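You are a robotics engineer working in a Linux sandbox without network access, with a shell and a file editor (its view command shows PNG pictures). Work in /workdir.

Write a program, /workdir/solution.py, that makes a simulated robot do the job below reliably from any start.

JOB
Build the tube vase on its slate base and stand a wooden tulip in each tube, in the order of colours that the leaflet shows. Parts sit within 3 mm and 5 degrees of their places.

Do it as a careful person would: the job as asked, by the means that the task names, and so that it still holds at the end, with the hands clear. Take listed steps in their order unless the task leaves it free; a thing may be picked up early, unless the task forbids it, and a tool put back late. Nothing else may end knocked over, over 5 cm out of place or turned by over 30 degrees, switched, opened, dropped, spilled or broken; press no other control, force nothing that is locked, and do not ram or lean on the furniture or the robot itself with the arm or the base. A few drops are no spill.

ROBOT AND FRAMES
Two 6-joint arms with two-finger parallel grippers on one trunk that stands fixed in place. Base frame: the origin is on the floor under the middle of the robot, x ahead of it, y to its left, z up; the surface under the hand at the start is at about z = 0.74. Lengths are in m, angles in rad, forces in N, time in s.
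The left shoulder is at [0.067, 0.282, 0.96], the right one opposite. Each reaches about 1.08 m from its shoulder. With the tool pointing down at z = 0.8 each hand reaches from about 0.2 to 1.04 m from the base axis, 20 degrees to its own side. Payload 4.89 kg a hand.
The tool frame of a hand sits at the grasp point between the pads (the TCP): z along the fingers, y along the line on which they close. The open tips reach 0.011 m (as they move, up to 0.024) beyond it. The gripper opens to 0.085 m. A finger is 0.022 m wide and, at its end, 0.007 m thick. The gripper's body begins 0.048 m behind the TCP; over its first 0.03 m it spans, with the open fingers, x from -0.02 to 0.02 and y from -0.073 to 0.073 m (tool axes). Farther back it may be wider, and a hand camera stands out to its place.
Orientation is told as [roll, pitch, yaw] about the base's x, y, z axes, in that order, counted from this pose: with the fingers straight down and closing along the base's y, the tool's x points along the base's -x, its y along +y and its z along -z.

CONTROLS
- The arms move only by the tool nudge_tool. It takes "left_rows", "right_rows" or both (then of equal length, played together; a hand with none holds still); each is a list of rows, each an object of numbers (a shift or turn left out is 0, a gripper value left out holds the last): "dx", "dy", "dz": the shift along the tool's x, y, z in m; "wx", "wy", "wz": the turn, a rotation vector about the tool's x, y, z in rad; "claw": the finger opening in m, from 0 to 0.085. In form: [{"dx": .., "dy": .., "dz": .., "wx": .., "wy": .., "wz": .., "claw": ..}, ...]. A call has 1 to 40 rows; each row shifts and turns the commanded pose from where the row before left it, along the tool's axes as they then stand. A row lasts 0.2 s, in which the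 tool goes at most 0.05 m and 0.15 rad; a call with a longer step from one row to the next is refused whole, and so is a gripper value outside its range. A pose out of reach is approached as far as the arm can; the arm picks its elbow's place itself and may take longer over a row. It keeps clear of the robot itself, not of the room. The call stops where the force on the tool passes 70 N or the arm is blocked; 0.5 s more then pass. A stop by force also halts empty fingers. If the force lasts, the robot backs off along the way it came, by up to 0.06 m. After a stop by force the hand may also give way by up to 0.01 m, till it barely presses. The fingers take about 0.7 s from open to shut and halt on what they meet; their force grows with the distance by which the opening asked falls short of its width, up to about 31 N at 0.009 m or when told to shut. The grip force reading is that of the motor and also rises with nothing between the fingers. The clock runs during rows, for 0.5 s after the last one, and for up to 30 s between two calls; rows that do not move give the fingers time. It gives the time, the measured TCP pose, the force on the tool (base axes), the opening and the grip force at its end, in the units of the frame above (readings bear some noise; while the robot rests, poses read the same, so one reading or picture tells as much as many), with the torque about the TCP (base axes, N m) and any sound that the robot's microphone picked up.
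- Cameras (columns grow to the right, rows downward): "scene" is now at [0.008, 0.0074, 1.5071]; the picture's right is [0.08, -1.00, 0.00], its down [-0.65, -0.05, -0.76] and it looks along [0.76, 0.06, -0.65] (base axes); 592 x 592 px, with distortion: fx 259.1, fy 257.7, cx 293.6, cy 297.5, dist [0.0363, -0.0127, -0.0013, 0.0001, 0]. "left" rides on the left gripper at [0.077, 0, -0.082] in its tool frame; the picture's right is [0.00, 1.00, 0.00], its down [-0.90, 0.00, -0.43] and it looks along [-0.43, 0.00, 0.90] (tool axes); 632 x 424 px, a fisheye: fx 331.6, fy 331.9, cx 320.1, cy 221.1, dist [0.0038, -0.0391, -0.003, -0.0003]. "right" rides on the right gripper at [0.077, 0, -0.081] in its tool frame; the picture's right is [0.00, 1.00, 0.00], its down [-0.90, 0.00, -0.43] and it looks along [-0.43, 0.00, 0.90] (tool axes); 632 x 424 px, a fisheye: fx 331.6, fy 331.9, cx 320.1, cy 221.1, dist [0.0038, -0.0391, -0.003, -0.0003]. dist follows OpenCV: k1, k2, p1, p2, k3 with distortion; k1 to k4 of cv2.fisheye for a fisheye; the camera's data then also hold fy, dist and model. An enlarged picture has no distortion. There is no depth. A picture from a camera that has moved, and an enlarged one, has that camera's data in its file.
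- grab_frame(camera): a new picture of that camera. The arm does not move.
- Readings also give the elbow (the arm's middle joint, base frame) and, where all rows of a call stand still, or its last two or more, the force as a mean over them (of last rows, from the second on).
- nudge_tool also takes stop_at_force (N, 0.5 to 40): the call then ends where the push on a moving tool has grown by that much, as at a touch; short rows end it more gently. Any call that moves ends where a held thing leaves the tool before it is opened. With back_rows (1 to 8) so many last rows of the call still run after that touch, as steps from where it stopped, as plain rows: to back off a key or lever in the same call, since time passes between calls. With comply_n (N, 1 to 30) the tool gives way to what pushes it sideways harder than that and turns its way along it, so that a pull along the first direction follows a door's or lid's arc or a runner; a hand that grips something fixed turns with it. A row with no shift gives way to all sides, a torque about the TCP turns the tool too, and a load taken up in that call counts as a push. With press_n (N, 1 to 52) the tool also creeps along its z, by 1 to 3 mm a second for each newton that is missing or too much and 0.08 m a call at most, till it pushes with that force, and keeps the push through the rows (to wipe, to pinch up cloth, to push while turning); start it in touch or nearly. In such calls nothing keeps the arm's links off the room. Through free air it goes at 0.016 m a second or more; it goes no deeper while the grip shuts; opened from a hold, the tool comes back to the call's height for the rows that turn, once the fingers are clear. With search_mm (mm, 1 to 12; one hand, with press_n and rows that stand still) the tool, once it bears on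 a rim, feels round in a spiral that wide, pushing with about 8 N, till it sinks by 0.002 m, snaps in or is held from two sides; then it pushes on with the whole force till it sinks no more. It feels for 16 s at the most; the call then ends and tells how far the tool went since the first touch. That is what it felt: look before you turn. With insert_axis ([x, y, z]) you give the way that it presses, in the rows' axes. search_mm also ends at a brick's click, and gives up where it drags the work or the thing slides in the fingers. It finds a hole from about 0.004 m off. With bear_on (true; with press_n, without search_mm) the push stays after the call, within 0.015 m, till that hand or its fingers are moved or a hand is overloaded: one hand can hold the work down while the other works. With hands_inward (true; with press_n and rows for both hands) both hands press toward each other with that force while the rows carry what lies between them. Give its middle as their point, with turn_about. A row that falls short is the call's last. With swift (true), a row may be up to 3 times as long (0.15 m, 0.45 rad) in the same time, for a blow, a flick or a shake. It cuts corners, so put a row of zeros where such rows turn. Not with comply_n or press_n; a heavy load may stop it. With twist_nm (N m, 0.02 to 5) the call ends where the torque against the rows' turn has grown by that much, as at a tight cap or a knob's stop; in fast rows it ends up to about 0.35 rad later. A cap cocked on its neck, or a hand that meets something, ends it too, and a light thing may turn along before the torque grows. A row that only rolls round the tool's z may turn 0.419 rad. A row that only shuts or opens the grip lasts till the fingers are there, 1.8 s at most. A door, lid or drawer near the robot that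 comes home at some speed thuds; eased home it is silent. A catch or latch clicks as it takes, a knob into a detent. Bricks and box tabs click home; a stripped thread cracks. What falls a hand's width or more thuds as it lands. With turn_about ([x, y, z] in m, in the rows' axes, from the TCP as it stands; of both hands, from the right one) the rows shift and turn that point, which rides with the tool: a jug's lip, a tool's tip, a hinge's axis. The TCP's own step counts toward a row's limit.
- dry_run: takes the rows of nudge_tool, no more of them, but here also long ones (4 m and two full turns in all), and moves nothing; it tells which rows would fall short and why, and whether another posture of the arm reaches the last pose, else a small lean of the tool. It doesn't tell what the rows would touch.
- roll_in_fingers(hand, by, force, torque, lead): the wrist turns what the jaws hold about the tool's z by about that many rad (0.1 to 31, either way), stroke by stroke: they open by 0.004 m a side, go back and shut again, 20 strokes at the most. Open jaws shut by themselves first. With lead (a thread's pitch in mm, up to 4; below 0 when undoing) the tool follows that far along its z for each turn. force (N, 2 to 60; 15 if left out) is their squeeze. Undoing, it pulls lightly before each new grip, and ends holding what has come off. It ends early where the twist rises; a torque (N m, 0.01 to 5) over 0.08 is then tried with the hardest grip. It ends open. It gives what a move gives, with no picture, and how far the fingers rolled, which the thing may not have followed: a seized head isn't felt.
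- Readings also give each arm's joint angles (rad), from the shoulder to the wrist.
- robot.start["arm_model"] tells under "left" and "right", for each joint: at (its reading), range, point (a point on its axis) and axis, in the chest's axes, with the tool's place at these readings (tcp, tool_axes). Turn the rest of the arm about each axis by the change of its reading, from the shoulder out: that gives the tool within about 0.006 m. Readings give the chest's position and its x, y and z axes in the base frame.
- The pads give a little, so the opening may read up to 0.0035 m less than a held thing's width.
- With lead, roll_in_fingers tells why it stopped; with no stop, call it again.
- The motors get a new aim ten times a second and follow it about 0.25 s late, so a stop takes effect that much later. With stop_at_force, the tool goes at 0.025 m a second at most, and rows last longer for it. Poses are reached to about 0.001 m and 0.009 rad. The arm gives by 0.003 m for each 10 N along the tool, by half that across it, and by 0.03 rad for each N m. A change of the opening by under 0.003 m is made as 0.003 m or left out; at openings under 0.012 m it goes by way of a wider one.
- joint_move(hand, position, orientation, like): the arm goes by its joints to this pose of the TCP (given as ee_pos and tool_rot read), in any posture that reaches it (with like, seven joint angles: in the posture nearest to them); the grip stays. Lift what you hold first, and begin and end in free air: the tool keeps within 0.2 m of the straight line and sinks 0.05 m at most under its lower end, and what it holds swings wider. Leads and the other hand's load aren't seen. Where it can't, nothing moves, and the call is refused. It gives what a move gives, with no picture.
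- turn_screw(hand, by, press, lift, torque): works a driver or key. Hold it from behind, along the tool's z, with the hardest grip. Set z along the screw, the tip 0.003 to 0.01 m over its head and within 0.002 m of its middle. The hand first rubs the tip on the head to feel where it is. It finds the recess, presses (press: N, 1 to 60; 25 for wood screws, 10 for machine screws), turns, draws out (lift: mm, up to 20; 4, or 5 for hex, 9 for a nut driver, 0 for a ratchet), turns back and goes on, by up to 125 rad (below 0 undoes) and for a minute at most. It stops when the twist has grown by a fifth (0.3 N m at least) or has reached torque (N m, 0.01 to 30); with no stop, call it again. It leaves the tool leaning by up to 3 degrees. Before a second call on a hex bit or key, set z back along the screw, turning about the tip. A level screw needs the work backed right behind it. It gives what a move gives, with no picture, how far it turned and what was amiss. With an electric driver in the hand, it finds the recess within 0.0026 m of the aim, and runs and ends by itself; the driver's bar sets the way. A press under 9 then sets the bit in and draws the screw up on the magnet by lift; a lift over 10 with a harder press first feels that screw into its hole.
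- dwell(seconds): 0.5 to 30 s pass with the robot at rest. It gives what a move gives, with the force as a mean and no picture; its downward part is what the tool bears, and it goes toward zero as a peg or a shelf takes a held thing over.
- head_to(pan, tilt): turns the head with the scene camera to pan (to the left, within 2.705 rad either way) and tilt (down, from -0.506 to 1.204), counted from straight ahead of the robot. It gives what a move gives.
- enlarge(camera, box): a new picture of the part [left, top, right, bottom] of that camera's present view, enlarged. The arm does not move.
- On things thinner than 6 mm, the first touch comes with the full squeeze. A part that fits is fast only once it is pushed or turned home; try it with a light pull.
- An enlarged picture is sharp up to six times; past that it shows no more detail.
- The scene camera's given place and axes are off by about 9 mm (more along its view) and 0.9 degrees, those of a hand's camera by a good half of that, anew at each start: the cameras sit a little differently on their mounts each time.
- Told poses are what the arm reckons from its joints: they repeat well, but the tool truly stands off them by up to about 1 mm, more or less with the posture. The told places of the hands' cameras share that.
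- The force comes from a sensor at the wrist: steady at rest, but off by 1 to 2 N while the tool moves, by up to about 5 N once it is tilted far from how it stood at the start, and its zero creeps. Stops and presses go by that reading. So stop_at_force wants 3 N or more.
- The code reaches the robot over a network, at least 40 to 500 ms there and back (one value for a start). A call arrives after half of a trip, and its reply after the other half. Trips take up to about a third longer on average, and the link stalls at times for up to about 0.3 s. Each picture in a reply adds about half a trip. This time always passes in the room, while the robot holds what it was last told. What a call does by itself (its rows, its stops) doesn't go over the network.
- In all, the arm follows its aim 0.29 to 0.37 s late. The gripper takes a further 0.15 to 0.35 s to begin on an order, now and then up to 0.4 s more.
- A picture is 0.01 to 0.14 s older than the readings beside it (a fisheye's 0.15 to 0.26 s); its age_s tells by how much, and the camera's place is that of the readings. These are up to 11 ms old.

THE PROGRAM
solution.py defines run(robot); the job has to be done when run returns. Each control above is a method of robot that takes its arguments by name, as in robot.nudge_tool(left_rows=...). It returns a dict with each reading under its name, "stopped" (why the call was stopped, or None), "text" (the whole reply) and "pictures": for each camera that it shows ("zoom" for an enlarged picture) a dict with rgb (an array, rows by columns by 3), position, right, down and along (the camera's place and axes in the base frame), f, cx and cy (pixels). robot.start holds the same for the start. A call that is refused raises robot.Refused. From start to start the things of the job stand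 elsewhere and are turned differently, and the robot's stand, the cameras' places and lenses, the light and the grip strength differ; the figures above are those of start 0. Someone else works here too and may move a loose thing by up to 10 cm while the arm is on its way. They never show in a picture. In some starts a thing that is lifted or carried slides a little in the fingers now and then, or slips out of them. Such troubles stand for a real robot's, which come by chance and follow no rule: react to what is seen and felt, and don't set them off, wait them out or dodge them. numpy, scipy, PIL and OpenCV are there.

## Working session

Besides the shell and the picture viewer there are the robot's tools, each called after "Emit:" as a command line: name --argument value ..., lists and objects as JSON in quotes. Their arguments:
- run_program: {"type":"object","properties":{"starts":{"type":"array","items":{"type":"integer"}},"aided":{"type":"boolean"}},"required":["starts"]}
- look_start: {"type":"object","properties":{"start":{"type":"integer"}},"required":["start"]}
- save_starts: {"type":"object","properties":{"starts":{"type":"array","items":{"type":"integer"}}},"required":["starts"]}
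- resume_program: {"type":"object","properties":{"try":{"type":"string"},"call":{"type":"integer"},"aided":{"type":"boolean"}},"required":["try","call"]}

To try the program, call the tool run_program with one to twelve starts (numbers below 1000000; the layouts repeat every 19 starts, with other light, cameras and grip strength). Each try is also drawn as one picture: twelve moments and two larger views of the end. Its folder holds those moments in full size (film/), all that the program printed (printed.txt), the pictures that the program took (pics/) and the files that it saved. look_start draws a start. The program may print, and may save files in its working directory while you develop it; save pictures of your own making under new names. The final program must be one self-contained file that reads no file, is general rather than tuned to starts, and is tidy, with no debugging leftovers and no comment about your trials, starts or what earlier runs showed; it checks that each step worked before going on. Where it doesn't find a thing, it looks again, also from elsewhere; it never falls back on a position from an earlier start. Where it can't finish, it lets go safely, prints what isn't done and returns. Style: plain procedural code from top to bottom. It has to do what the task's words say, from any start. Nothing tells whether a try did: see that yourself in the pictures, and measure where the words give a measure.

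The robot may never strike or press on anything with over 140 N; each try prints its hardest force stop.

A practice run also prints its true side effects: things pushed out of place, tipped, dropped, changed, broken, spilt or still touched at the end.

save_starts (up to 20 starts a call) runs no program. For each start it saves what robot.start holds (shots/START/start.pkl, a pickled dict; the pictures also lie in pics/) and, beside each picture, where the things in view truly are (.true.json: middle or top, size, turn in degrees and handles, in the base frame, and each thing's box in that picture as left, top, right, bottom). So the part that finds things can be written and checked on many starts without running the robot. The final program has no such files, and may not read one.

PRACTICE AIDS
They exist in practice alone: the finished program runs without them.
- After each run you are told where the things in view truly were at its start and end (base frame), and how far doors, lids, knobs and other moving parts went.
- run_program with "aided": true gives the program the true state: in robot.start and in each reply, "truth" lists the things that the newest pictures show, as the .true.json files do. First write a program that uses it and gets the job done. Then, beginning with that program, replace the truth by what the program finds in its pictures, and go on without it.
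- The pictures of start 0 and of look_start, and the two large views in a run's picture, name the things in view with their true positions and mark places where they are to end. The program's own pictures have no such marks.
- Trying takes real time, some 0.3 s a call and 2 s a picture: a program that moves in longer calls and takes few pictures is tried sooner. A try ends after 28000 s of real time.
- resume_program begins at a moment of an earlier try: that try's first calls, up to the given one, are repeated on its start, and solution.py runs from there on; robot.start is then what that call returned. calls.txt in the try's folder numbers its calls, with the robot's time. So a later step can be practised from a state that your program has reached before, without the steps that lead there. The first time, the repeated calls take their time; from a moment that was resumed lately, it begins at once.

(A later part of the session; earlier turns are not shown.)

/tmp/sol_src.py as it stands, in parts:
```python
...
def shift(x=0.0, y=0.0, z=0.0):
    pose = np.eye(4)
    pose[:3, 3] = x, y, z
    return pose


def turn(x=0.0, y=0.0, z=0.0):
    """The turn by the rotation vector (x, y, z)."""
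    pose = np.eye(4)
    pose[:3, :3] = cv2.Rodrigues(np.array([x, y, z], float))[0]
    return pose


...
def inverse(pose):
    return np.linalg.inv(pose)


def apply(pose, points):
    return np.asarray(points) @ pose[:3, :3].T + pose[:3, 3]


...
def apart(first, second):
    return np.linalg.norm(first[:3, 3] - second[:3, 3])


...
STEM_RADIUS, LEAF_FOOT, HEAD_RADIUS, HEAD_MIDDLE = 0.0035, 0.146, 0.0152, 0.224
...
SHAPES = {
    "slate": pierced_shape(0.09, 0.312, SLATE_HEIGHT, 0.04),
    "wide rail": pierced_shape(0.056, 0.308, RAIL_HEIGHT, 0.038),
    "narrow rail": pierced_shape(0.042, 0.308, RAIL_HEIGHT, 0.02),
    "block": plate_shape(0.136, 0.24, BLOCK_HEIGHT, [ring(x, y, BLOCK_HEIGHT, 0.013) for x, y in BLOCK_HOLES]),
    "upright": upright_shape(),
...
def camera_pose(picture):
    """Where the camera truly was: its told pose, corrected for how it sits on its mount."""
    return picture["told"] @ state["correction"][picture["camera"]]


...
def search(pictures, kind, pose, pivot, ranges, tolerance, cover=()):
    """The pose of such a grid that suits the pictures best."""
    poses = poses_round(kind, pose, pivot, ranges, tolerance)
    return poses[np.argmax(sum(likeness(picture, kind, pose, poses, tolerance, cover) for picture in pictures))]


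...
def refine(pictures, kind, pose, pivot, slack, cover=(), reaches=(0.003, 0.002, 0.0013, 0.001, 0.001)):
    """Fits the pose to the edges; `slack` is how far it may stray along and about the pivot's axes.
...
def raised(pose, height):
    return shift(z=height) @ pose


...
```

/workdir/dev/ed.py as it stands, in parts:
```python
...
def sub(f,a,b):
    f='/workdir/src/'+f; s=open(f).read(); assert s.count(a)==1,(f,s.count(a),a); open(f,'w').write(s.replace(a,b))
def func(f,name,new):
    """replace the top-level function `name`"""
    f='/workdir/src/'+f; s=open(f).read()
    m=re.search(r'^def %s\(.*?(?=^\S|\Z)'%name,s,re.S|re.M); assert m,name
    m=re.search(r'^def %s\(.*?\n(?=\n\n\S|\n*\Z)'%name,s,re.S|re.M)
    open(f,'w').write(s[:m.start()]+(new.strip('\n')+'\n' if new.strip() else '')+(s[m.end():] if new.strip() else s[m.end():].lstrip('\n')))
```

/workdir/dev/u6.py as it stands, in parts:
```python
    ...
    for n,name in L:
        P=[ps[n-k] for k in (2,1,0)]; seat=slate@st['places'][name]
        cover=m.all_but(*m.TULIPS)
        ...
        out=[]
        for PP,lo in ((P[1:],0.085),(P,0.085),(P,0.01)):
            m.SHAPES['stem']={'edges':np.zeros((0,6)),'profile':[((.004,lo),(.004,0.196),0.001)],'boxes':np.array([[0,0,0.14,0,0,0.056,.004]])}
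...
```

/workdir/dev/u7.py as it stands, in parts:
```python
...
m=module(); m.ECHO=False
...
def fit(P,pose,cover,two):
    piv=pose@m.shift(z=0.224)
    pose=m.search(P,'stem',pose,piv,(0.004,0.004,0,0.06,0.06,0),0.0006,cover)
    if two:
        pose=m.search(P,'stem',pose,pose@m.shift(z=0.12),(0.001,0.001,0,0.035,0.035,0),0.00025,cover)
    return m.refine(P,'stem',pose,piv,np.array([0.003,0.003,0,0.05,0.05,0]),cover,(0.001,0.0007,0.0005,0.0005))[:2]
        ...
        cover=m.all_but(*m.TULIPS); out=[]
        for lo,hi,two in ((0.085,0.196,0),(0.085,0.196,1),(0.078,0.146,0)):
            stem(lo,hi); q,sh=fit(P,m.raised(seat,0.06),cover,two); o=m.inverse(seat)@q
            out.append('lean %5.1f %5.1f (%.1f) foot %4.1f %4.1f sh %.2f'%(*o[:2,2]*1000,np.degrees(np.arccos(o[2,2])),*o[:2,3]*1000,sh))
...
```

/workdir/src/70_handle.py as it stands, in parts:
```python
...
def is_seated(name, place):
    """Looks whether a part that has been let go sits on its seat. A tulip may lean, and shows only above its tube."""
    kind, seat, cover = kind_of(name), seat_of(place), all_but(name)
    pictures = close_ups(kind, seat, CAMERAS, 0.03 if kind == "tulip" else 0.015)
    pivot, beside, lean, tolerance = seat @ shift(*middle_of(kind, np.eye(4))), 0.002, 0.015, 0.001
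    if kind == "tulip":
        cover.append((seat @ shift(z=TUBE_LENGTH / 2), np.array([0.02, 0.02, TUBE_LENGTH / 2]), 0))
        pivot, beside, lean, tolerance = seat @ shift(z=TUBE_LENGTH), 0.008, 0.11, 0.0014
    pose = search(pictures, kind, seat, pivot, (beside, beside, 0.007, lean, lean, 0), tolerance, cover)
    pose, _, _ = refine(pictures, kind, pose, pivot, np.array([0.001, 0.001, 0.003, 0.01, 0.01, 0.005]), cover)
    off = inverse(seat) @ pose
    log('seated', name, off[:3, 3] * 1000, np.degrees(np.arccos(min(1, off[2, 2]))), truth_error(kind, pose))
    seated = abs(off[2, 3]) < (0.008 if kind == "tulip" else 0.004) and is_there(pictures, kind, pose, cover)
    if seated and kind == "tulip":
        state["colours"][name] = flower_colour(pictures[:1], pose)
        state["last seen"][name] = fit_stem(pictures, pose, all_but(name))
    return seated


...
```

```bash
cd /workdir/dev; cat > /tmp/e.py <<'P'
from ed import *
func('70_handle.py','fit_stem','''
def fit_stem(pictures, pose, cover):
    """A tulip's pose set right by its stem, whose straight edges tell its lean best: first across the view of the
    nearest camera, then along it."""
    nearest = min(pictures, key=lambda picture: apart(camera_pose(picture), pose @ shift(z=HEAD_MIDDLE)))
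    for some, ranges in (([nearest], (0, 0.005, 0, 0.07, 0, 0)), (pictures, (0.005, 0, 0, 0, 0.07, 0))):
        x, y, _ = apply(inverse(pose), camera_pose(nearest)[:3, 3])
        pivot = pose @ shift(z=HEAD_MIDDLE) @ turn(z=np.arctan2(y, x))
        pose = search(some, "stem", pose, pivot, ranges, 0.0003, cover)
    return refine(pictures, "stem", pose, pivot, np.array([0.003, 0.003, 0, 0.05, 0.05, 0]), cover, (0.001, 0.0007, 0.0005, 0.0005))[0]
''')
P
PYTHONPATH=. python /tmp/e.py; python - <<'P'
s=open('u7.py').read()
s=s.replace("for lo,hi,two in ((0.085,0.196,0),(0.085,0.196,1),(0.078,0.146,0)):","for lo,hi in ((0.085,0.196),(0.078,0.146)):").replace("q,sh=fit(P,m.raised(seat,0.06),cover,two);","q=m.fit_stem(P,m.raised(seat,0.06),cover); sh=m.refine(P,'stem',q,q,np.zeros(6),cover,(0.0005,))[1];")
open('u7.py','w').write(s)
s=open('u6.py').read()
a=s.index("        for PP,lo in"); b=s.index("            o=m.inverse(seat)@q")
s=s[:a]+'''        for lo,hi in ((0.085,0.196),(0.02,0.196),(0.02,0.146)):
            m.SHAPES['stem']={'edges':np.zeros((0,6)),'profile':[((.004,lo),(.004,hi),0.001)],'boxes':np.array([[0,0,0.14,0,0,0.056,.004]])}
            q=m.fit_stem(P,pose,cover); share=m.refine(P,'stem',q,q,np.zeros(6),cover,(0.0005,))[1]
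'''+s[b:]
s=s.replace("P=[ps[n-k] for k in (2,1,0)]","P=[ps.pop(n-k) for k in (2,1,0)]")
open('u6.py','w').write(s)
P
(OMP_NUM_THREADS=1 timeout 570 python u7.py 048_start143 046_start143 > /tmp/a.txt &  OMP_NUM_THREADS=1 timeout 570 python u6.py 048_start143 046_start143 > /tmp/b.txt; wait); cat /tmp/a.txt /tmp/b.txt
```

```text
58 0 | lean  -2.6  -7.6 (0.5) foot  0.3  2.6 sh 0.94 | lean  -2.1  -6.6 (0.4) foot  0.2  2.5 sh 1.00
64 1 | lean -13.0   9.0 (0.9) foot  1.4 -0.5 sh 0.94 | lean -12.6  10.4 (0.9) foot  1.4 -0.6 sh 1.00
131 1 | lean -18.1   6.6 (1.1) foot  6.4 -5.4 sh 0.84 | lean -16.9   4.9 (1.0) foot  1.9  1.4 sh 0.99
137 1 | lean -10.0  16.0 (1.1) foot  4.7 -6.6 sh 0.85 | lean  -9.5  15.3 (1.0) foot  0.3  0.1 sh 0.99
201 1 | lean  19.2 -19.2 (1.6) foot -4.3  3.7 sh 0.95 | lean  18.3 -19.2 (1.5) foot -4.2  3.7 sh 0.98
207 1 | lean -11.7  13.3 (1.0) foot  0.7  0.3 sh 0.94 | lean -10.5  12.5 (0.9) foot  0.5  0.4 sh 0.98
232 0 | lean   2.6 -13.7 (0.8) foot -1.4  4.1 sh 0.94 | lean   3.3 -15.6 (0.9) foot -1.5  4.3 sh 0.98
238 2 | lean  -8.7  18.5 (1.2) foot -0.8 -1.4 sh 0.94 | lean  -9.2  17.0 (1.1) foot -0.7 -1.2 sh 0.98
263 0 | lean   5.5  -7.2 (0.5) foot -2.2  4.2 sh 0.94 | lean   5.1  -8.2 (0.6) foot -2.1  4.3 sh 0.98
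269 2 | lean  -4.2  23.1 (1.3) foot -2.0 -1.9 sh 0.94 | lean  -3.7  25.2 (1.5) foot  2.2 -8.9 sh 0.81
336 1 | lean  10.9  -9.7 (0.8) foot -2.7  1.5 sh 0.98 | lean   3.7  -8.0 (0.5) foot -1.9  1.3 sh 0.98
342 1 | lean   1.4   7.7 (0.5) foot -3.4 -0.3 sh 0.96 | lean   1.9   9.0 (0.5) foot -3.4 -0.4 sh 0.98
405 0 | lean  -8.6  -3.2 (0.5) foot -1.0  1.6 sh 0.96 | lean  -5.6  -4.1 (0.4) foot -1.4  1.6 sh 0.99
411 1 | lean  -0.9   6.1 (0.4) foot -2.8 -0.7 sh 0.95 | lean   2.1   6.0 (0.4) foot -3.2 -0.7 sh 0.99
55 1 | lean  -9.7  -4.0 (0.6) foot  3.0  1.0 sh 0.93 | lean  -8.5  -4.1 (0.5) foot  2.9  1.0 sh 1.00
61 1 | lean   7.1   6.2 (0.5) foot -1.9 -0.5 sh 0.92 | lean   7.7   7.2 (0.6) foot -2.0 -0.6 sh 1.00
93 1 | lean  13.8  -7.8 (0.9) foot -3.9  2.2 sh 0.99 | lean  15.6  -4.9 (0.9) foot -4.1  1.9 sh 1.00
99 1 | lean   3.6   7.9 (0.5) foot -1.0 -1.4 sh 0.99 | lean   5.7  10.0 (0.7) foot -1.2 -1.6 sh 1.00
141 1 | lean -26.6   6.2 (1.6) foot  5.8 -1.1 sh 0.97 | lean -25.2   8.9 (1.5) foot  5.7 -1.4 sh 1.00
144 1 | lean   0.9  -0.7 (0.1) foot -0.3 -0.3 sh 0.98 | lean   3.2   2.6 (0.2) foot -0.5 -0.6 sh 1.00
172 1 | lean -13.0 -25.5 (1.6) foot  5.7  5.0 sh 0.95 | lean -11.9 -25.4 (1.6) foot  5.5  5.0 sh 0.99
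178 0 | lean   0.2   1.2 (0.1) foot -0.6 -0.2 sh 0.95 | lean   1.3   1.4 (0.1) foot -0.7 -0.2 sh 1.00
210 1 | lean  -4.7  14.8 (0.9) foot  0.2 -2.2 sh 0.96 | lean  -2.8  17.3 (1.0) foot  0.0 -2.4 sh 1.00
216 0 | lean  -4.1   0.0 (0.2) foot  1.1  0.8 sh 0.98 | lean  -1.1   1.1 (0.1) foot  0.8  0.7 sh 1.00
248 2 | lean  29.3  -8.2 (1.7) foot -4.2  1.0 sh 0.95 | lean  29.9  -7.9 (1.8) foot -4.3  0.9 sh 1.00
254 1 | lean   0.9   6.0 (0.3) foot -0.2 -1.0 sh 0.95 | lean   1.9   6.2 (0.4) foot -0.3 -1.0 sh 1.00
43 true [-1.  4.] 4 | foot   0.8  -3.3 rim  5.4 tilt 3.7 sh 0.76 dh 1.3 | foot   0.9  -3.2 rim  5.4 tilt 3.7 sh 0.77 dh 1.2 | foot   1.1  -3.2 rim  5.4 tilt 3.7 sh 0.78 dh 1.1
48 true [-1.  4.] 4 | foot   3.1  -3.2 rim  5.5 tilt 3.8 sh 0.83 dh 1.3 | foot   2.4  -3.9 rim  5.4 tilt 4.0 sh 0.84 dh 1.7 | foot   2.3  -4.1 rim  5.5 tilt 4.1 sh 0.84 dh 2.0
74 true [ 2. -5.] 2 | foot   1.0   0.5 rim  6.8 tilt 2.7 sh 0.84 dh 2.3 | foot   0.3  -0.5 rim  6.7 tilt 2.6 sh 0.84 dh 2.5 | foot   0.2  -0.8 rim  6.7 tilt 2.6 sh 0.85 dh 2.8
116 true [1. 4.] 5 | foot  -0.7  -3.4 rim  6.3 tilt 4.2 sh 0.81 dh 1.0 | foot  -0.1  -3.6 rim  6.3 tilt 4.2 sh 0.82 dh 1.1 | foot   0.2  -3.6 rim  6.4 tilt 4.2 sh 0.77 dh 1.3
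121 true [1. 4.] 5 | foot   2.1  -4.1 rim  6.5 tilt 4.4 sh 0.82 dh 1.7 | foot   1.6  -4.8 rim  6.4 tilt 4.6 sh 0.78 dh 1.3 | foot   1.4  -5.0 rim  6.5 tilt 4.8 sh 0.74 dh 1.1
147 true [ 4. -4.] 3 | foot  -0.1  -0.2 rim  6.7 tilt 2.8 sh 0.86 dh 2.8 | foot   0.4  -1.0 rim  6.7 tilt 2.6 sh 0.80 dh 2.5 | foot  -0.2  -1.2 rim  6.7 tilt 2.8 sh 0.77 dh 2.7
186 true [-4. -4.] 2 | foot  -0.3   0.6 rim  4.9 tilt 2.2 sh 0.72 dh 1.9 | foot  -1.5   0.8 rim  5.1 tilt 2.0 sh 0.78 dh 1.7 | foot  -1.7   1.0 rim  5.1 tilt 2.2 sh 0.73 dh 0.4
191 true [-4. -4.] 2 | foot   1.1  -2.5 rim  4.0 tilt 1.2 sh 0.73 dh 2.9 | foot  -0.4  -0.4 rim  4.2 tilt 1.6 sh 0.76 dh 1.5 | foot   4.5  -7.1 rim  9.3 tilt 1.5 sh 0.72 dh 4.2
217 true [-2.  4.] 4 | foot   0.9  -2.7 rim  4.9 tilt 3.3 sh 0.77 dh 1.5 | foot   0.4  -2.8 rim  4.9 tilt 3.3 sh 0.69 dh 1.6 | foot   3.5  -9.8 rim  2.7 tilt 4.0 sh 0.76 dh 7.0
222 true [-2.  4.] 4 | foot   2.2  -4.3 rim  4.6 tilt 4.0 sh 0.80 dh 1.2 | foot   1.0  -4.0 rim  4.6 tilt 3.7 sh 0.78 dh 1.2 | foot   0.7  -4.1 rim  4.6 tilt 3.7 sh 0.75 dh 1.1
248 true [-2.  4.] 3 | foot  -4.6   5.7 rim  5.5 tilt 1.6 sh 0.76 dh 5.1 | foot   0.3  -2.2 rim  4.9 tilt 3.0 sh 0.70 dh 1.5 | foot  -1.2   0.6 rim  4.8 tilt 1.9 sh 0.73 dh 2.6
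253 true [-2.  4.] 3 | foot   1.5  -2.7 rim  4.8 tilt 3.2 sh 0.74 dh 1.3 | foot   0.4  -2.2 rim  4.7 tilt 2.9 sh 0.77 dh 1.3 | foot   0.0  -2.2 rim  4.7 tilt 2.9 sh 0.74 dh 1.3
279 true [-2.  4.] 3 | foot  -3.8   6.5 rim  5.7 tilt 1.0 sh 0.70 dh 4.7 | foot  -4.4   6.8 rim  5.8 tilt 1.2 sh 0.66 dh 4.9 | foot   4.6  -8.4 rim  2.6 tilt 3.4 sh 0.67 dh 6.1
321 true [-4.  1.] 4 | foot   4.9  -9.5 rim  6.9 tilt 3.4 sh 0.57 dh 7.2 | foot   5.4  -8.3 rim  6.2 tilt 3.4 sh 0.63 dh 7.1 | foot   5.5  -8.1 rim  7.1 tilt 3.5 sh 0.67 dh 8.0
326 true [-4.  1.] 4 | foot   5.5   0.3 rim  4.2 tilt 4.0 sh 0.80 dh 1.6 | foot   5.0   0.5 rim  4.3 tilt 3.8 sh 0.78 dh 1.9 | foot   4.9   0.5 rim  4.2 tilt 3.7 sh 0.73 dh 2.0
352 true [2. 3.] 3 | foot  -1.2   1.7 rim  6.8 tilt 2.7 sh 0.92 dh 2.0 | foot  -1.2   1.8 rim  6.8 tilt 2.6 sh 0.93 dh 1.9 | foot  -1.1   1.9 rim  6.8 tilt 2.6 sh 0.94 dh 1.8
390 true [1. 3.] 4 | foot  -3.5   0.2 rim  6.8 tilt 3.1 sh 0.70 dh 1.9 | foot  -2.5  -0.4 rim  6.7 tilt 3.1 sh 0.71 dh 1.4 | foot -10.5   3.7 rim 12.2 tilt 3.1 sh 0.69 dh 5.1
395 true [1. 3.] 4 | foot   1.5  -2.5 rim  6.3 tilt 3.7 sh 0.80 dh 2.1 | foot   0.2  -0.3 rim  6.6 tilt 2.9 sh 0.74 dh 3.0 | foot   0.3   0.5 rim  6.5 tilt 2.5 sh 0.75 dh 3.7
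423 true [-1.  4.] 3 | foot  -1.9   2.0 rim  6.9 tilt 2.2 sh 0.86 dh 1.3 | foot  -1.7   1.6 rim  6.8 tilt 2.3 sh 0.81 dh 1.3 | foot   1.7  -8.6 rim  2.5 tilt 3.5 sh 0.71 dh 5.9
433 true [-1.  4.] 3 | foot  -2.8   0.2 rim  6.2 tilt 2.6 sh 0.80 dh 1.4 | foot  -3.2   0.0 rim  6.2 tilt 2.6 sh 0.83 dh 1.5 | foot  -3.3  -0.1 rim  6.2 tilt 2.7 sh 0.83 dh 1.8
436 true [2. 3.] 3 | foot  -2.8   1.1 rim  5.5 tilt 2.7 sh 0.86 dh 1.9 | foot  -3.0   0.9 rim  5.5 tilt 2.8 sh 0.84 dh 2.0 | foot  -3.1   0.8 rim  5.5 tilt 2.8 sh 0.83 dh 2.1
439 true [-2.  4.] 3 | foot  -0.8  -1.8 rim  5.3 tilt 2.8 sh 0.88 dh 1.1 | foot  -0.9  -2.0 rim  5.3 tilt 2.8 sh 0.87 dh 1.0 | foot  -1.0  -2.1 rim  5.3 tilt 2.9 sh 0.85 dh 0.8
442 true [ 4. -4.] 3 | foot  -2.3  -0.9 rim  4.7 tilt 2.8 sh 0.87 dh 1.3 | foot  -2.9  -1.0 rim  4.7 tilt 3.0 sh 0.89 dh 1.3 | foot  -3.1  -1.1 rim  4.8 tilt 3.1 sh 0.96 dh 1.2
445 true [ 2. -5.] 2 | foot  -1.1  -0.8 rim  5.3 tilt 2.3 sh 0.91 dh 0.7 | foot  -1.0  -0.5 rim  5.2 tilt 2.4 sh 0.92 dh 0.6 | foot   1.4  -1.4 rim  5.2 tilt 1.4 sh 0.97 dh 2.1
43 true [-1.  4.] 4 | foot   2.2  -5.8 rim  3.8 tilt 4.2 sh 0.82 dh 0.3 | foot   2.3  -5.7 rim  3.9 tilt 4.2 sh 0.84 dh 0.3 | foot   6.1  -6.6 rim  3.9 tilt 5.3 sh 0.80 dh 3.7
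81 true [ 3. -4.] 3 | foot   1.4  -0.6 rim  8.6 tilt 3.0 sh 0.83 dh 2.7 | foot   4.4  -1.7 rim  9.2 tilt 2.0 sh 0.79 dh 1.7 | foot   7.8  -2.2 rim  8.9 tilt 0.8 sh 0.80 dh 1.3
129 true [-4. -2.] 2 | foot -10.7  11.0 rim 10.7 tilt 3.2 sh 0.72 dh 4.8 | foot  -8.3   8.5 rim 10.1 tilt 2.3 sh 0.72 dh 6.0 | foot  -8.2   8.0 rim 10.6 tilt 1.9 sh 0.85 dh 7.5
160 true [-2. -5.] 2 | foot  -3.1   1.7 rim  5.6 tilt 3.1 sh 0.77 dh 3.8 | foot  -3.1   2.6 rim  5.4 tilt 3.4 sh 0.76 dh 4.2 | foot   2.1  -9.8 rim  9.1 tilt 3.2 sh 0.65 dh 6.6
198 true [ 4. -3.] 3 | foot   0.8  -0.7 rim  8.1 tilt 3.0 sh 0.83 dh 1.8 | foot  -0.7  -1.7 rim  7.9 tilt 3.4 sh 0.81 dh 2.3 | foot  -1.2  -2.1 rim  8.0 tilt 3.6 sh 0.76 dh 3.0
236 true [4. 2.] 3 | foot  -0.2   0.3 rim  5.4 tilt 2.3 sh 0.76 dh 1.5 | foot   0.7  -2.0 rim  5.6 tilt 2.6 sh 0.83 dh 0.7 | foot   0.7  -2.4 rim  5.8 tilt 2.8 sh 0.88 dh 0.2
274 true [ 5. -3.] 2 | foot   1.3  -0.8 rim  7.9 tilt 2.7 sh 0.84 dh 2.3 | foot   0.4  -1.6 rim  7.7 tilt 2.9 sh 0.82 dh 2.6 | foot   1.1  -2.1 rim  7.8 tilt 2.6 sh 0.75 dh 2.5
```

```bash
cd /workdir/dev; cat > /tmp/e.py <<'P'
from ed import *
sub('30_vision.py','''        if kind == "tulip":
            tints = stem_tints''','''        if kind in ("tulip", "stem"):
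            tints = stem_tints''')
sub('70_handle.py','''(0, 0.005, 0, 0.07, 0, 0)), (pictures, (0.005, 0, 0, 0, 0.07, 0))''','''(0, 0.004, 0, 0.06, 0, 0)), (pictures, (0.004, 0, 0, 0, 0.06, 0))''')
P
PYTHONPATH=. python /tmp/e.py; sed -i 's/((0.085,0.196),(0.02,0.196),(0.02,0.146))/((0.085,0.196),(0.02,0.196))/' u6.py; sed -i 's/((0.085,0.196),(0.078,0.146))/((0.085,0.196),(0.02,0.196))/' u7.py
(OMP_NUM_THREADS=1 timeout 570 python u7.py 048_start143 046_start143 > /tmp/a.txt &  OMP_NUM_THREADS=1 timeout 570 python u6.py 048_start143 046_start143 > /tmp/b.txt; wait); cat /tmp/a.txt /tmp/b.txt
```

```text
58 0 | lean  -2.6  -7.6 (0.5) foot  0.3  2.6 sh 0.94 | lean  -2.3  -7.1 (0.4) foot  0.2  2.5 sh 0.94
64 1 | lean -13.0   9.0 (0.9) foot  1.4 -0.5 sh 0.94 | lean -12.7   9.1 (0.9) foot  1.3 -0.5 sh 0.94
131 1 | lean -18.0   7.3 (1.1) foot  2.1  1.1 sh 0.94 | lean -17.6   6.8 (1.1) foot  2.0  1.2 sh 0.94
137 1 | lean -10.3  17.0 (1.1) foot  0.4 -0.1 sh 0.96 | lean  -9.8  16.6 (1.1) foot  0.4  0.0 sh 0.95
201 1 | lean  19.2 -19.1 (1.6) foot -4.3  3.7 sh 0.95 | lean  18.9 -19.0 (1.5) foot -4.3  3.6 sh 0.95
207 1 | lean -11.7  13.3 (1.0) foot  0.7  0.3 sh 0.94 | lean -12.3  13.8 (1.1) foot  0.7  0.2 sh 0.95
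232 0 | lean   2.6 -13.7 (0.8) foot -1.4  4.1 sh 0.94 | lean   2.6 -13.8 (0.8) foot -1.4  4.1 sh 0.94
238 2 | lean  -8.7  18.5 (1.2) foot -0.8 -1.4 sh 0.94 | lean  -9.1  19.1 (1.2) foot -0.7 -1.5 sh 0.94
263 0 | lean   5.5  -7.2 (0.5) foot -2.2  4.2 sh 0.94 | lean   5.5  -7.1 (0.5) foot -2.2  4.2 sh 0.95
269 2 | lean  -4.2  23.0 (1.3) foot -2.0 -1.9 sh 0.94 | lean  -4.1  24.0 (1.4) foot -2.1 -2.1 sh 0.95
336 1 | lean  10.9  -9.7 (0.8) foot -2.7  1.5 sh 0.98 | lean  10.5  -9.3 (0.8) foot -2.6  1.4 sh 0.98
342 1 | lean   1.4   7.7 (0.4) foot -3.4 -0.3 sh 0.96 | lean   1.1   7.8 (0.4) foot -3.4 -0.3 sh 0.97
405 0 | lean  -8.7  -3.3 (0.5) foot -1.0  1.6 sh 0.96 | lean  -7.9  -2.9 (0.5) foot -1.1  1.5 sh 0.96
411 1 | lean  -0.9   6.1 (0.4) foot -2.8 -0.7 sh 0.95 | lean   0.0   6.4 (0.4) foot -2.9 -0.7 sh 0.95
55 1 | lean  -9.7  -4.0 (0.6) foot  3.0  1.0 sh 0.93 | lean  -9.2  -3.8 (0.6) foot  2.9  0.9 sh 0.93
61 1 | lean   7.1   6.2 (0.5) foot -1.9 -0.5 sh 0.92 | lean   7.4   6.4 (0.6) foot -1.9 -0.6 sh 0.94
93 1 | lean  13.9  -7.7 (0.9) foot -4.0  2.2 sh 0.99 | lean  14.4  -7.7 (0.9) foot -4.0  2.2 sh 0.98
99 1 | lean   3.6   7.9 (0.5) foot -1.0 -1.4 sh 0.99 | lean   4.4   7.6 (0.5) foot -1.2 -1.4 sh 0.99
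141 1 | lean -26.6   6.2 (1.6) foot  5.8 -1.1 sh 0.97 | lean -26.7   6.6 (1.6) foot  5.9 -1.1 sh 0.97
144 1 | lean   0.9  -0.7 (0.1) foot -0.3 -0.3 sh 0.98 | lean   1.6  -0.8 (0.1) foot -0.4 -0.2 sh 0.97
172 1 | lean -13.0 -25.5 (1.6) foot  5.7  5.0 sh 0.95 | lean -12.9 -25.6 (1.6) foot  5.6  5.0 sh 0.96
178 0 | lean   0.2   1.2 (0.1) foot -0.6 -0.2 sh 0.95 | lean   0.7   1.4 (0.1) foot -0.7 -0.2 sh 0.96
210 1 | lean  -4.7  14.8 (0.9) foot  0.2 -2.2 sh 0.96 | lean  -3.9  15.1 (0.9) foot  0.1 -2.2 sh 0.97
216 0 | lean  -4.3   0.0 (0.2) foot  1.1  0.8 sh 0.98 | lean  -3.6   0.3 (0.2) foot  1.0  0.7 sh 0.98
248 2 | lean  29.3  -8.2 (1.7) foot -4.2  1.0 sh 0.95 | lean  30.1  -7.8 (1.8) foot -4.4  0.9 sh 0.96
254 1 | lean   0.9   6.0 (0.3) foot -0.2 -1.0 sh 0.95 | lean   1.4   6.4 (0.4) foot -0.3 -1.1 sh 0.96
43 true [-1.  4.] 4 | foot   0.8  -3.3 rim  5.4 tilt 3.7 sh 0.76 dh 1.3 | foot   0.9  -3.2 rim  5.4 tilt 3.7 sh 0.77 dh 1.2
48 true [-1.  4.] 4 | foot   1.2  -2.6 rim  5.8 tilt 3.6 sh 0.79 dh 1.1 | foot   2.4  -3.9 rim  5.4 tilt 4.0 sh 0.84 dh 1.7
74 true [ 2. -5.] 2 | foot   1.0   0.5 rim  6.8 tilt 2.7 sh 0.84 dh 2.3 | foot   0.3  -0.5 rim  6.7 tilt 2.6 sh 0.84 dh 2.5
116 true [1. 4.] 5 | foot  -0.8  -3.4 rim  6.4 tilt 4.1 sh 0.81 dh 1.0 | foot  -0.6  -3.4 rim  6.3 tilt 4.2 sh 0.83 dh 1.0
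121 true [1. 4.] 5 | foot   2.0  -3.9 rim  6.5 tilt 4.3 sh 0.82 dh 1.8 | foot   1.7  -4.7 rim  6.4 tilt 4.6 sh 0.78 dh 1.4
147 true [ 4. -4.] 3 | foot  -0.2  -0.1 rim  6.7 tilt 2.9 sh 0.86 dh 2.9 | foot  -2.8  -1.0 rim  6.6 tilt 3.8 sh 0.79 dh 4.2
186 true [-4. -4.] 2 | foot  -2.8   1.5 rim  5.2 tilt 2.1 sh 0.74 dh 1.3 | foot  -1.7   0.8 rim  5.1 tilt 2.0 sh 0.77 dh 1.7
191 true [-4. -4.] 2 | foot  -0.9   1.5 rim  3.4 tilt 1.8 sh 0.82 dh 2.0 | foot  -0.4  -0.4 rim  4.2 tilt 1.6 sh 0.76 dh 1.5
217 true [-2.  4.] 4 | foot   0.8  -2.6 rim  4.9 tilt 3.2 sh 0.77 dh 1.5 | foot   0.4  -1.7 rim  5.1 tilt 2.9 sh 0.67 dh 1.7
222 true [-2.  4.] 4 | foot   2.1  -4.2 rim  4.7 tilt 4.0 sh 0.78 dh 1.2 | foot   1.0  -4.0 rim  4.6 tilt 3.7 sh 0.78 dh 1.2
248 true [-2.  4.] 3 | foot   0.9  -2.2 rim  4.9 tilt 3.0 sh 0.73 dh 1.3 | foot  -0.1  -2.1 rim  4.9 tilt 3.0 sh 0.72 dh 1.6
253 true [-2.  4.] 3 | foot   1.5  -2.7 rim  4.8 tilt 3.2 sh 0.74 dh 1.3 | foot   0.4  -2.2 rim  4.7 tilt 2.9 sh 0.77 dh 1.3
279 true [-2.  4.] 3 | foot   0.8  -0.6 rim  4.7 tilt 2.3 sh 0.77 dh 1.7 | foot  -0.1   0.9 rim  5.0 tilt 1.7 sh 0.69 dh 2.0
321 true [-4.  1.] 4 | foot   4.9   1.9 rim  6.4 tilt 4.7 sh 0.74 dh 2.2 | foot   2.9   2.0 rim  6.1 tilt 3.6 sh 0.73 dh 0.9
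326 true [-4.  1.] 4 | foot   5.5   0.4 rim  4.2 tilt 4.0 sh 0.80 dh 1.7 | foot   5.0   0.5 rim  4.3 tilt 3.8 sh 0.78 dh 1.9
352 true [2. 3.] 3 | foot  -1.2   1.7 rim  6.8 tilt 2.7 sh 0.92 dh 2.0 | foot  -1.2   1.8 rim  6.8 tilt 2.6 sh 0.93 dh 1.9
390 true [1. 3.] 4 | foot  -3.5   0.2 rim  6.8 tilt 3.1 sh 0.70 dh 1.9 | foot  -2.4  -0.4 rim  6.7 tilt 3.1 sh 0.70 dh 1.4
395 true [1. 3.] 4 | foot   1.4  -2.4 rim  6.3 tilt 3.6 sh 0.80 dh 2.2 | foot   0.2  -0.3 rim  6.6 tilt 2.9 sh 0.74 dh 3.0
423 true [-1.  4.] 3 | foot  -1.9   2.0 rim  6.9 tilt 2.2 sh 0.86 dh 1.3 | foot  -1.7   1.6 rim  6.8 tilt 2.3 sh 0.81 dh 1.3
433 true [-1.  4.] 3 | foot  -2.9   0.2 rim  6.2 tilt 2.6 sh 0.80 dh 1.4 | foot  -3.2   0.0 rim  6.2 tilt 2.6 sh 0.83 dh 1.5
436 true [2. 3.] 3 | foot  -2.8   1.1 rim  5.5 tilt 2.7 sh 0.86 dh 1.9 | foot  -3.0   0.9 rim  5.5 tilt 2.8 sh 0.84 dh 2.0
439 true [-2.  4.] 3 | foot  -0.8  -1.8 rim  5.3 tilt 2.8 sh 0.88 dh 1.1 | foot  -0.9  -2.0 rim  5.3 tilt 2.8 sh 0.87 dh 1.0
442 true [ 4. -4.] 3 | foot  -2.4  -0.9 rim  4.7 tilt 2.8 sh 0.87 dh 1.3 | foot  -2.9  -1.0 rim  4.7 tilt 3.0 sh 0.89 dh 1.3
445 true [ 2. -5.] 2 | foot  -1.3  -0.8 rim  5.3 tilt 2.4 sh 0.90 dh 0.7 | foot  -1.0  -0.5 rim  5.2 tilt 2.4 sh 0.92 dh 0.6
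43 true [-1.  4.] 4 | foot   2.2  -5.8 rim  3.8 tilt 4.2 sh 0.82 dh 0.3 | foot   2.3  -5.7 rim  3.9 tilt 4.2 sh 0.84 dh 0.3
81 true [ 3. -4.] 3 | foot   1.3  -0.6 rim  8.6 tilt 3.0 sh 0.83 dh 2.7 | foot   4.4  -1.7 rim  9.2 tilt 2.0 sh 0.79 dh 1.7
129 true [-4. -2.] 2 | foot   3.2  -1.3 rim  5.6 tilt 3.3 sh 0.72 dh 2.2 | foot   0.8  -1.4 rim  5.3 tilt 2.2 sh 0.85 dh 0.2
160 true [-2. -5.] 2 | foot  -3.0   1.7 rim  5.6 tilt 3.0 sh 0.76 dh 3.7 | foot  -2.8   2.3 rim  5.4 tilt 3.2 sh 0.75 dh 3.8
198 true [ 4. -3.] 3 | foot   0.8  -0.7 rim  8.1 tilt 3.0 sh 0.83 dh 1.8 | foot  -0.6  -1.7 rim  7.9 tilt 3.4 sh 0.81 dh 2.3
236 true [4. 2.] 3 | foot   1.0   0.2 rim  5.3 tilt 1.8 sh 0.78 dh 2.0 | foot   1.0  -1.9 rim  5.1 tilt 2.3 sh 0.76 dh 1.5
274 true [ 5. -3.] 2 | foot   1.2  -0.7 rim  7.8 tilt 2.7 sh 0.84 dh 2.3 | foot   0.4  -1.6 rim  7.7 tilt 2.9 sh 0.82 dh 2.6
```

```bash
cd /workdir; ls; ls runs | tail -20; wc -l src/*; cat src/75_centre.py
```

```text
__pycache__
dev
mont.py
pics
runs
shots
solution.py
src
src_exp
src_v1
src_v2
src_v3
src_v4
src_v5
src_v6
src_v7
start0
v
040_start146
040_start147
040_start148
041_start143
042_start149
042_start150
042_start151
042_start152
042_start153
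042_start154
042_start155
042_start156
042_start157
042_start158
043_start154
044_start154
045_start143
046_start143
047_start143
048_start143
    80 src/10_head.py
   108 src/20_shapes.py
   294 src/30_vision.py
   288 src/40_motion.py
   142 src/50_survey.py
   132 src/55_finders.py
   176 src/57_seek.py
   197 src/58_stock.py
   212 src/60_plan.py
   308 src/70_handle.py
   105 src/75_centre.py
   212 src/80_run.py
  2254 total
# ---------------------------------------------------------------------------------------------
# Setting a tulip in the middle of its tube. Let go by the stem, it slips till its foot is at the
# wall; set down by the head, its foot stays in the middle and it leans half as much.
# ---------------------------------------------------------------------------------------------

HEAD_WIDTH, HEAD_OPENING = 0.033, 0.048     # the finger gap on a tulip's head, and round it


def head_of(pose):
    return apply(pose, (0, 0, HEAD_MIDDLE))


def best_head_grip(name, seat):
    """The hand, the grip in the tulip's frame and the stand-off pose that leave the most room among the heads as they lean."""
    for other in set(TULIPS) & set(state["places"]):
        note(other, "tulip", state["last seen"][other])
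    pose, boxes, options = pose_of(name), obstacles([name]), [(np.inf, None, None, None)]
    set_slate(pose_of("slate"))
    for hand, lean, spin in itertools.product(HANDS, (0.3, 0.5, 0.7, 0.9, 1.1), np.arange(-1.5, 1.6, 0.25)):
        held_at = turn(z=spin) @ shift(z=HEAD_MIDDLE) @ turn(y=-lean) @ DOWN @ shift(z=0.012 - finger_reach(HEAD_WIDTH))
        cost, stand_off = way_out(hand, seat @ held_at, HEAD_OPENING, boxes, DRAWN)
        cost += way_out(hand, pose @ held_at, HEAD_OPENING, boxes, DRAWN)[0] + awkwardness(hand, seat @ held_at)
        options.append((cost + 0.5 * abs(lean - 0.7) + 0.3 * (hand == "right"), hand, held_at, stand_off))
    log('head grip', [(o[0], o[1], o[1] and lean_and_spin(seat @ o[2])) for o in [min(options, key=lambda option: option[0])]])
    return min(options, key=lambda option: option[0])[1:]


def take_by_head(name, hand, held_at, seat):
    """Shuts the fingers on a standing tulip's head, a little toward the tube's axis so that they cannot lever it on the rim."""
    pose = state["last seen"][name]
    beside = (head_of(pose) - head_of(seat)) * (1, 1, 0)
    tool = shift(*head_of(seat) + 0.75 * beside - head_of(pose)) @ pose @ held_at
    settle(hand, raised(tool, DRAWN))
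    if not feel(hand, way_through([raised(tool, DRAWN), tool], 0.005), 5) and apart(tool_pose(hand), tool) > 0.003:
        raise Trouble(f"the fingers met something on their way down to the head of the {name}")
    set_fingers(hand, 0.0)
    log('head gap', finger_gap(hand), state["readings"][hand + "_grip_force"], state["readings"][hand + "_wrist_force"], (tool_pose(hand) - tool)[:3, 3] * 1000)
    try:
        check_grip(hand, f"head of the {name}", HEAD_WIDTH)
    except Trouble:
        set_fingers(hand, HEAD_OPENING)
        raise
    head = apply(inverse(tool_pose(hand)), head_of(seat) + beside) * (1, 0, 1)
    state["held"][hand] = (name, shift(*head - head_of(inverse(held_at))) @ inverse(held_at))


def hang_plumb(hand, seat):
    """Looks how the stem hangs from the fingers, and brings it onto the axis of the tube."""
    name = state["held"][hand][0]
    pose = fit_stem(close_ups("stem", held_pose(hand), HANDS), held_pose(hand), all_but(name))
    log('hang', twist_of(inverse(held_pose(hand) @ shift(z=HEAD_MIDDLE)) @ pose @ shift(z=HEAD_MIDDLE)) * 1000, (inverse(seat) @ pose)[:3, 2:].T * 1000, truth_error("tulip", pose))
    state["held"][hand] = (name, inverse(tool_pose(hand)) @ pose)
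    settle(hand, raised(seat, DRAWN) @ inverse(state["held"][hand][1]))


def set_down_by_head(hand, seat):
    """Lowers the tulip till its foot touches, anew if the readings show the foot beside the middle, and lets go."""
    last = seat @ inverse(state["held"][hand][1])
    for attempt in range(4):
        if finger_gap(hand) < HEAD_WIDTH / 2:
            break
        if attempt:
            state["aim"][hand] = tool_pose(hand)
            play(hand, [raised(last, misfit(hand, seat)[1] + 0.004)])
        feel(hand, way_through([state["aim"][hand], last], 0.003), 4)
        log('set', (inverse(seat) @ held_pose(hand))[:3, 2:].T * 1000, state["readings"][hand + "_wrist_force"], bool(state["readings"]["stopped"]))
        if misfit(hand, seat)[0] < 0.0012:
            break
    state["held"][hand] = None
    set_fingers(hand, HEAD_OPENING)


def centre(name):
    """Draws a tulip part way out of its tube and sets it down again. Gives True if its foot is then seen in the middle."""
    place = state["places"][name]
    seat = seat_of(place)
    hand, held_at, stand_off = best_head_grip(name, seat)
    if hand is None:
        return False
    park(OTHER[hand])
    travel(hand, stand_off, HEAD_OPENING)
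    check_seated(name, place)
    take_by_head(name, hand, held_at, seat)
    try:
        move(hand, [raised(state["aim"][hand], 0.015), raised(seat, DRAWN) @ inverse(state["held"][hand][1])], pace=0.3)
        watch(hand, [seat @ held_at, stand_off])
        for _ in range(2):
            hang_plumb(hand, seat)
    finally:
        set_down_by_head(hand, seat)
    move(hand, [raised(state["aim"][hand], DRAWN), stand_off], pace=0.4)
    check_seated(name, place)
    log('RESULT', name, (inverse(seat) @ state["last seen"][name])[:3, 2:].T * 1000, truth_error("tulip", state["last seen"][name]))
    return np.hypot(*(inverse(seat) @ state["last seen"][name])[:2, 3]) < 0.003


def centre_tulips():
    """Gives up to three tries to each standing tulip that is not known to be in the middle of its tube."""
    for name in list(state["off centre"]):
        while name in state["places"] and state["off centre"].get(name, 3) < 3:
            state["off centre"][name] += 1
            if centre(name):
                del state["off centre"][name]
```

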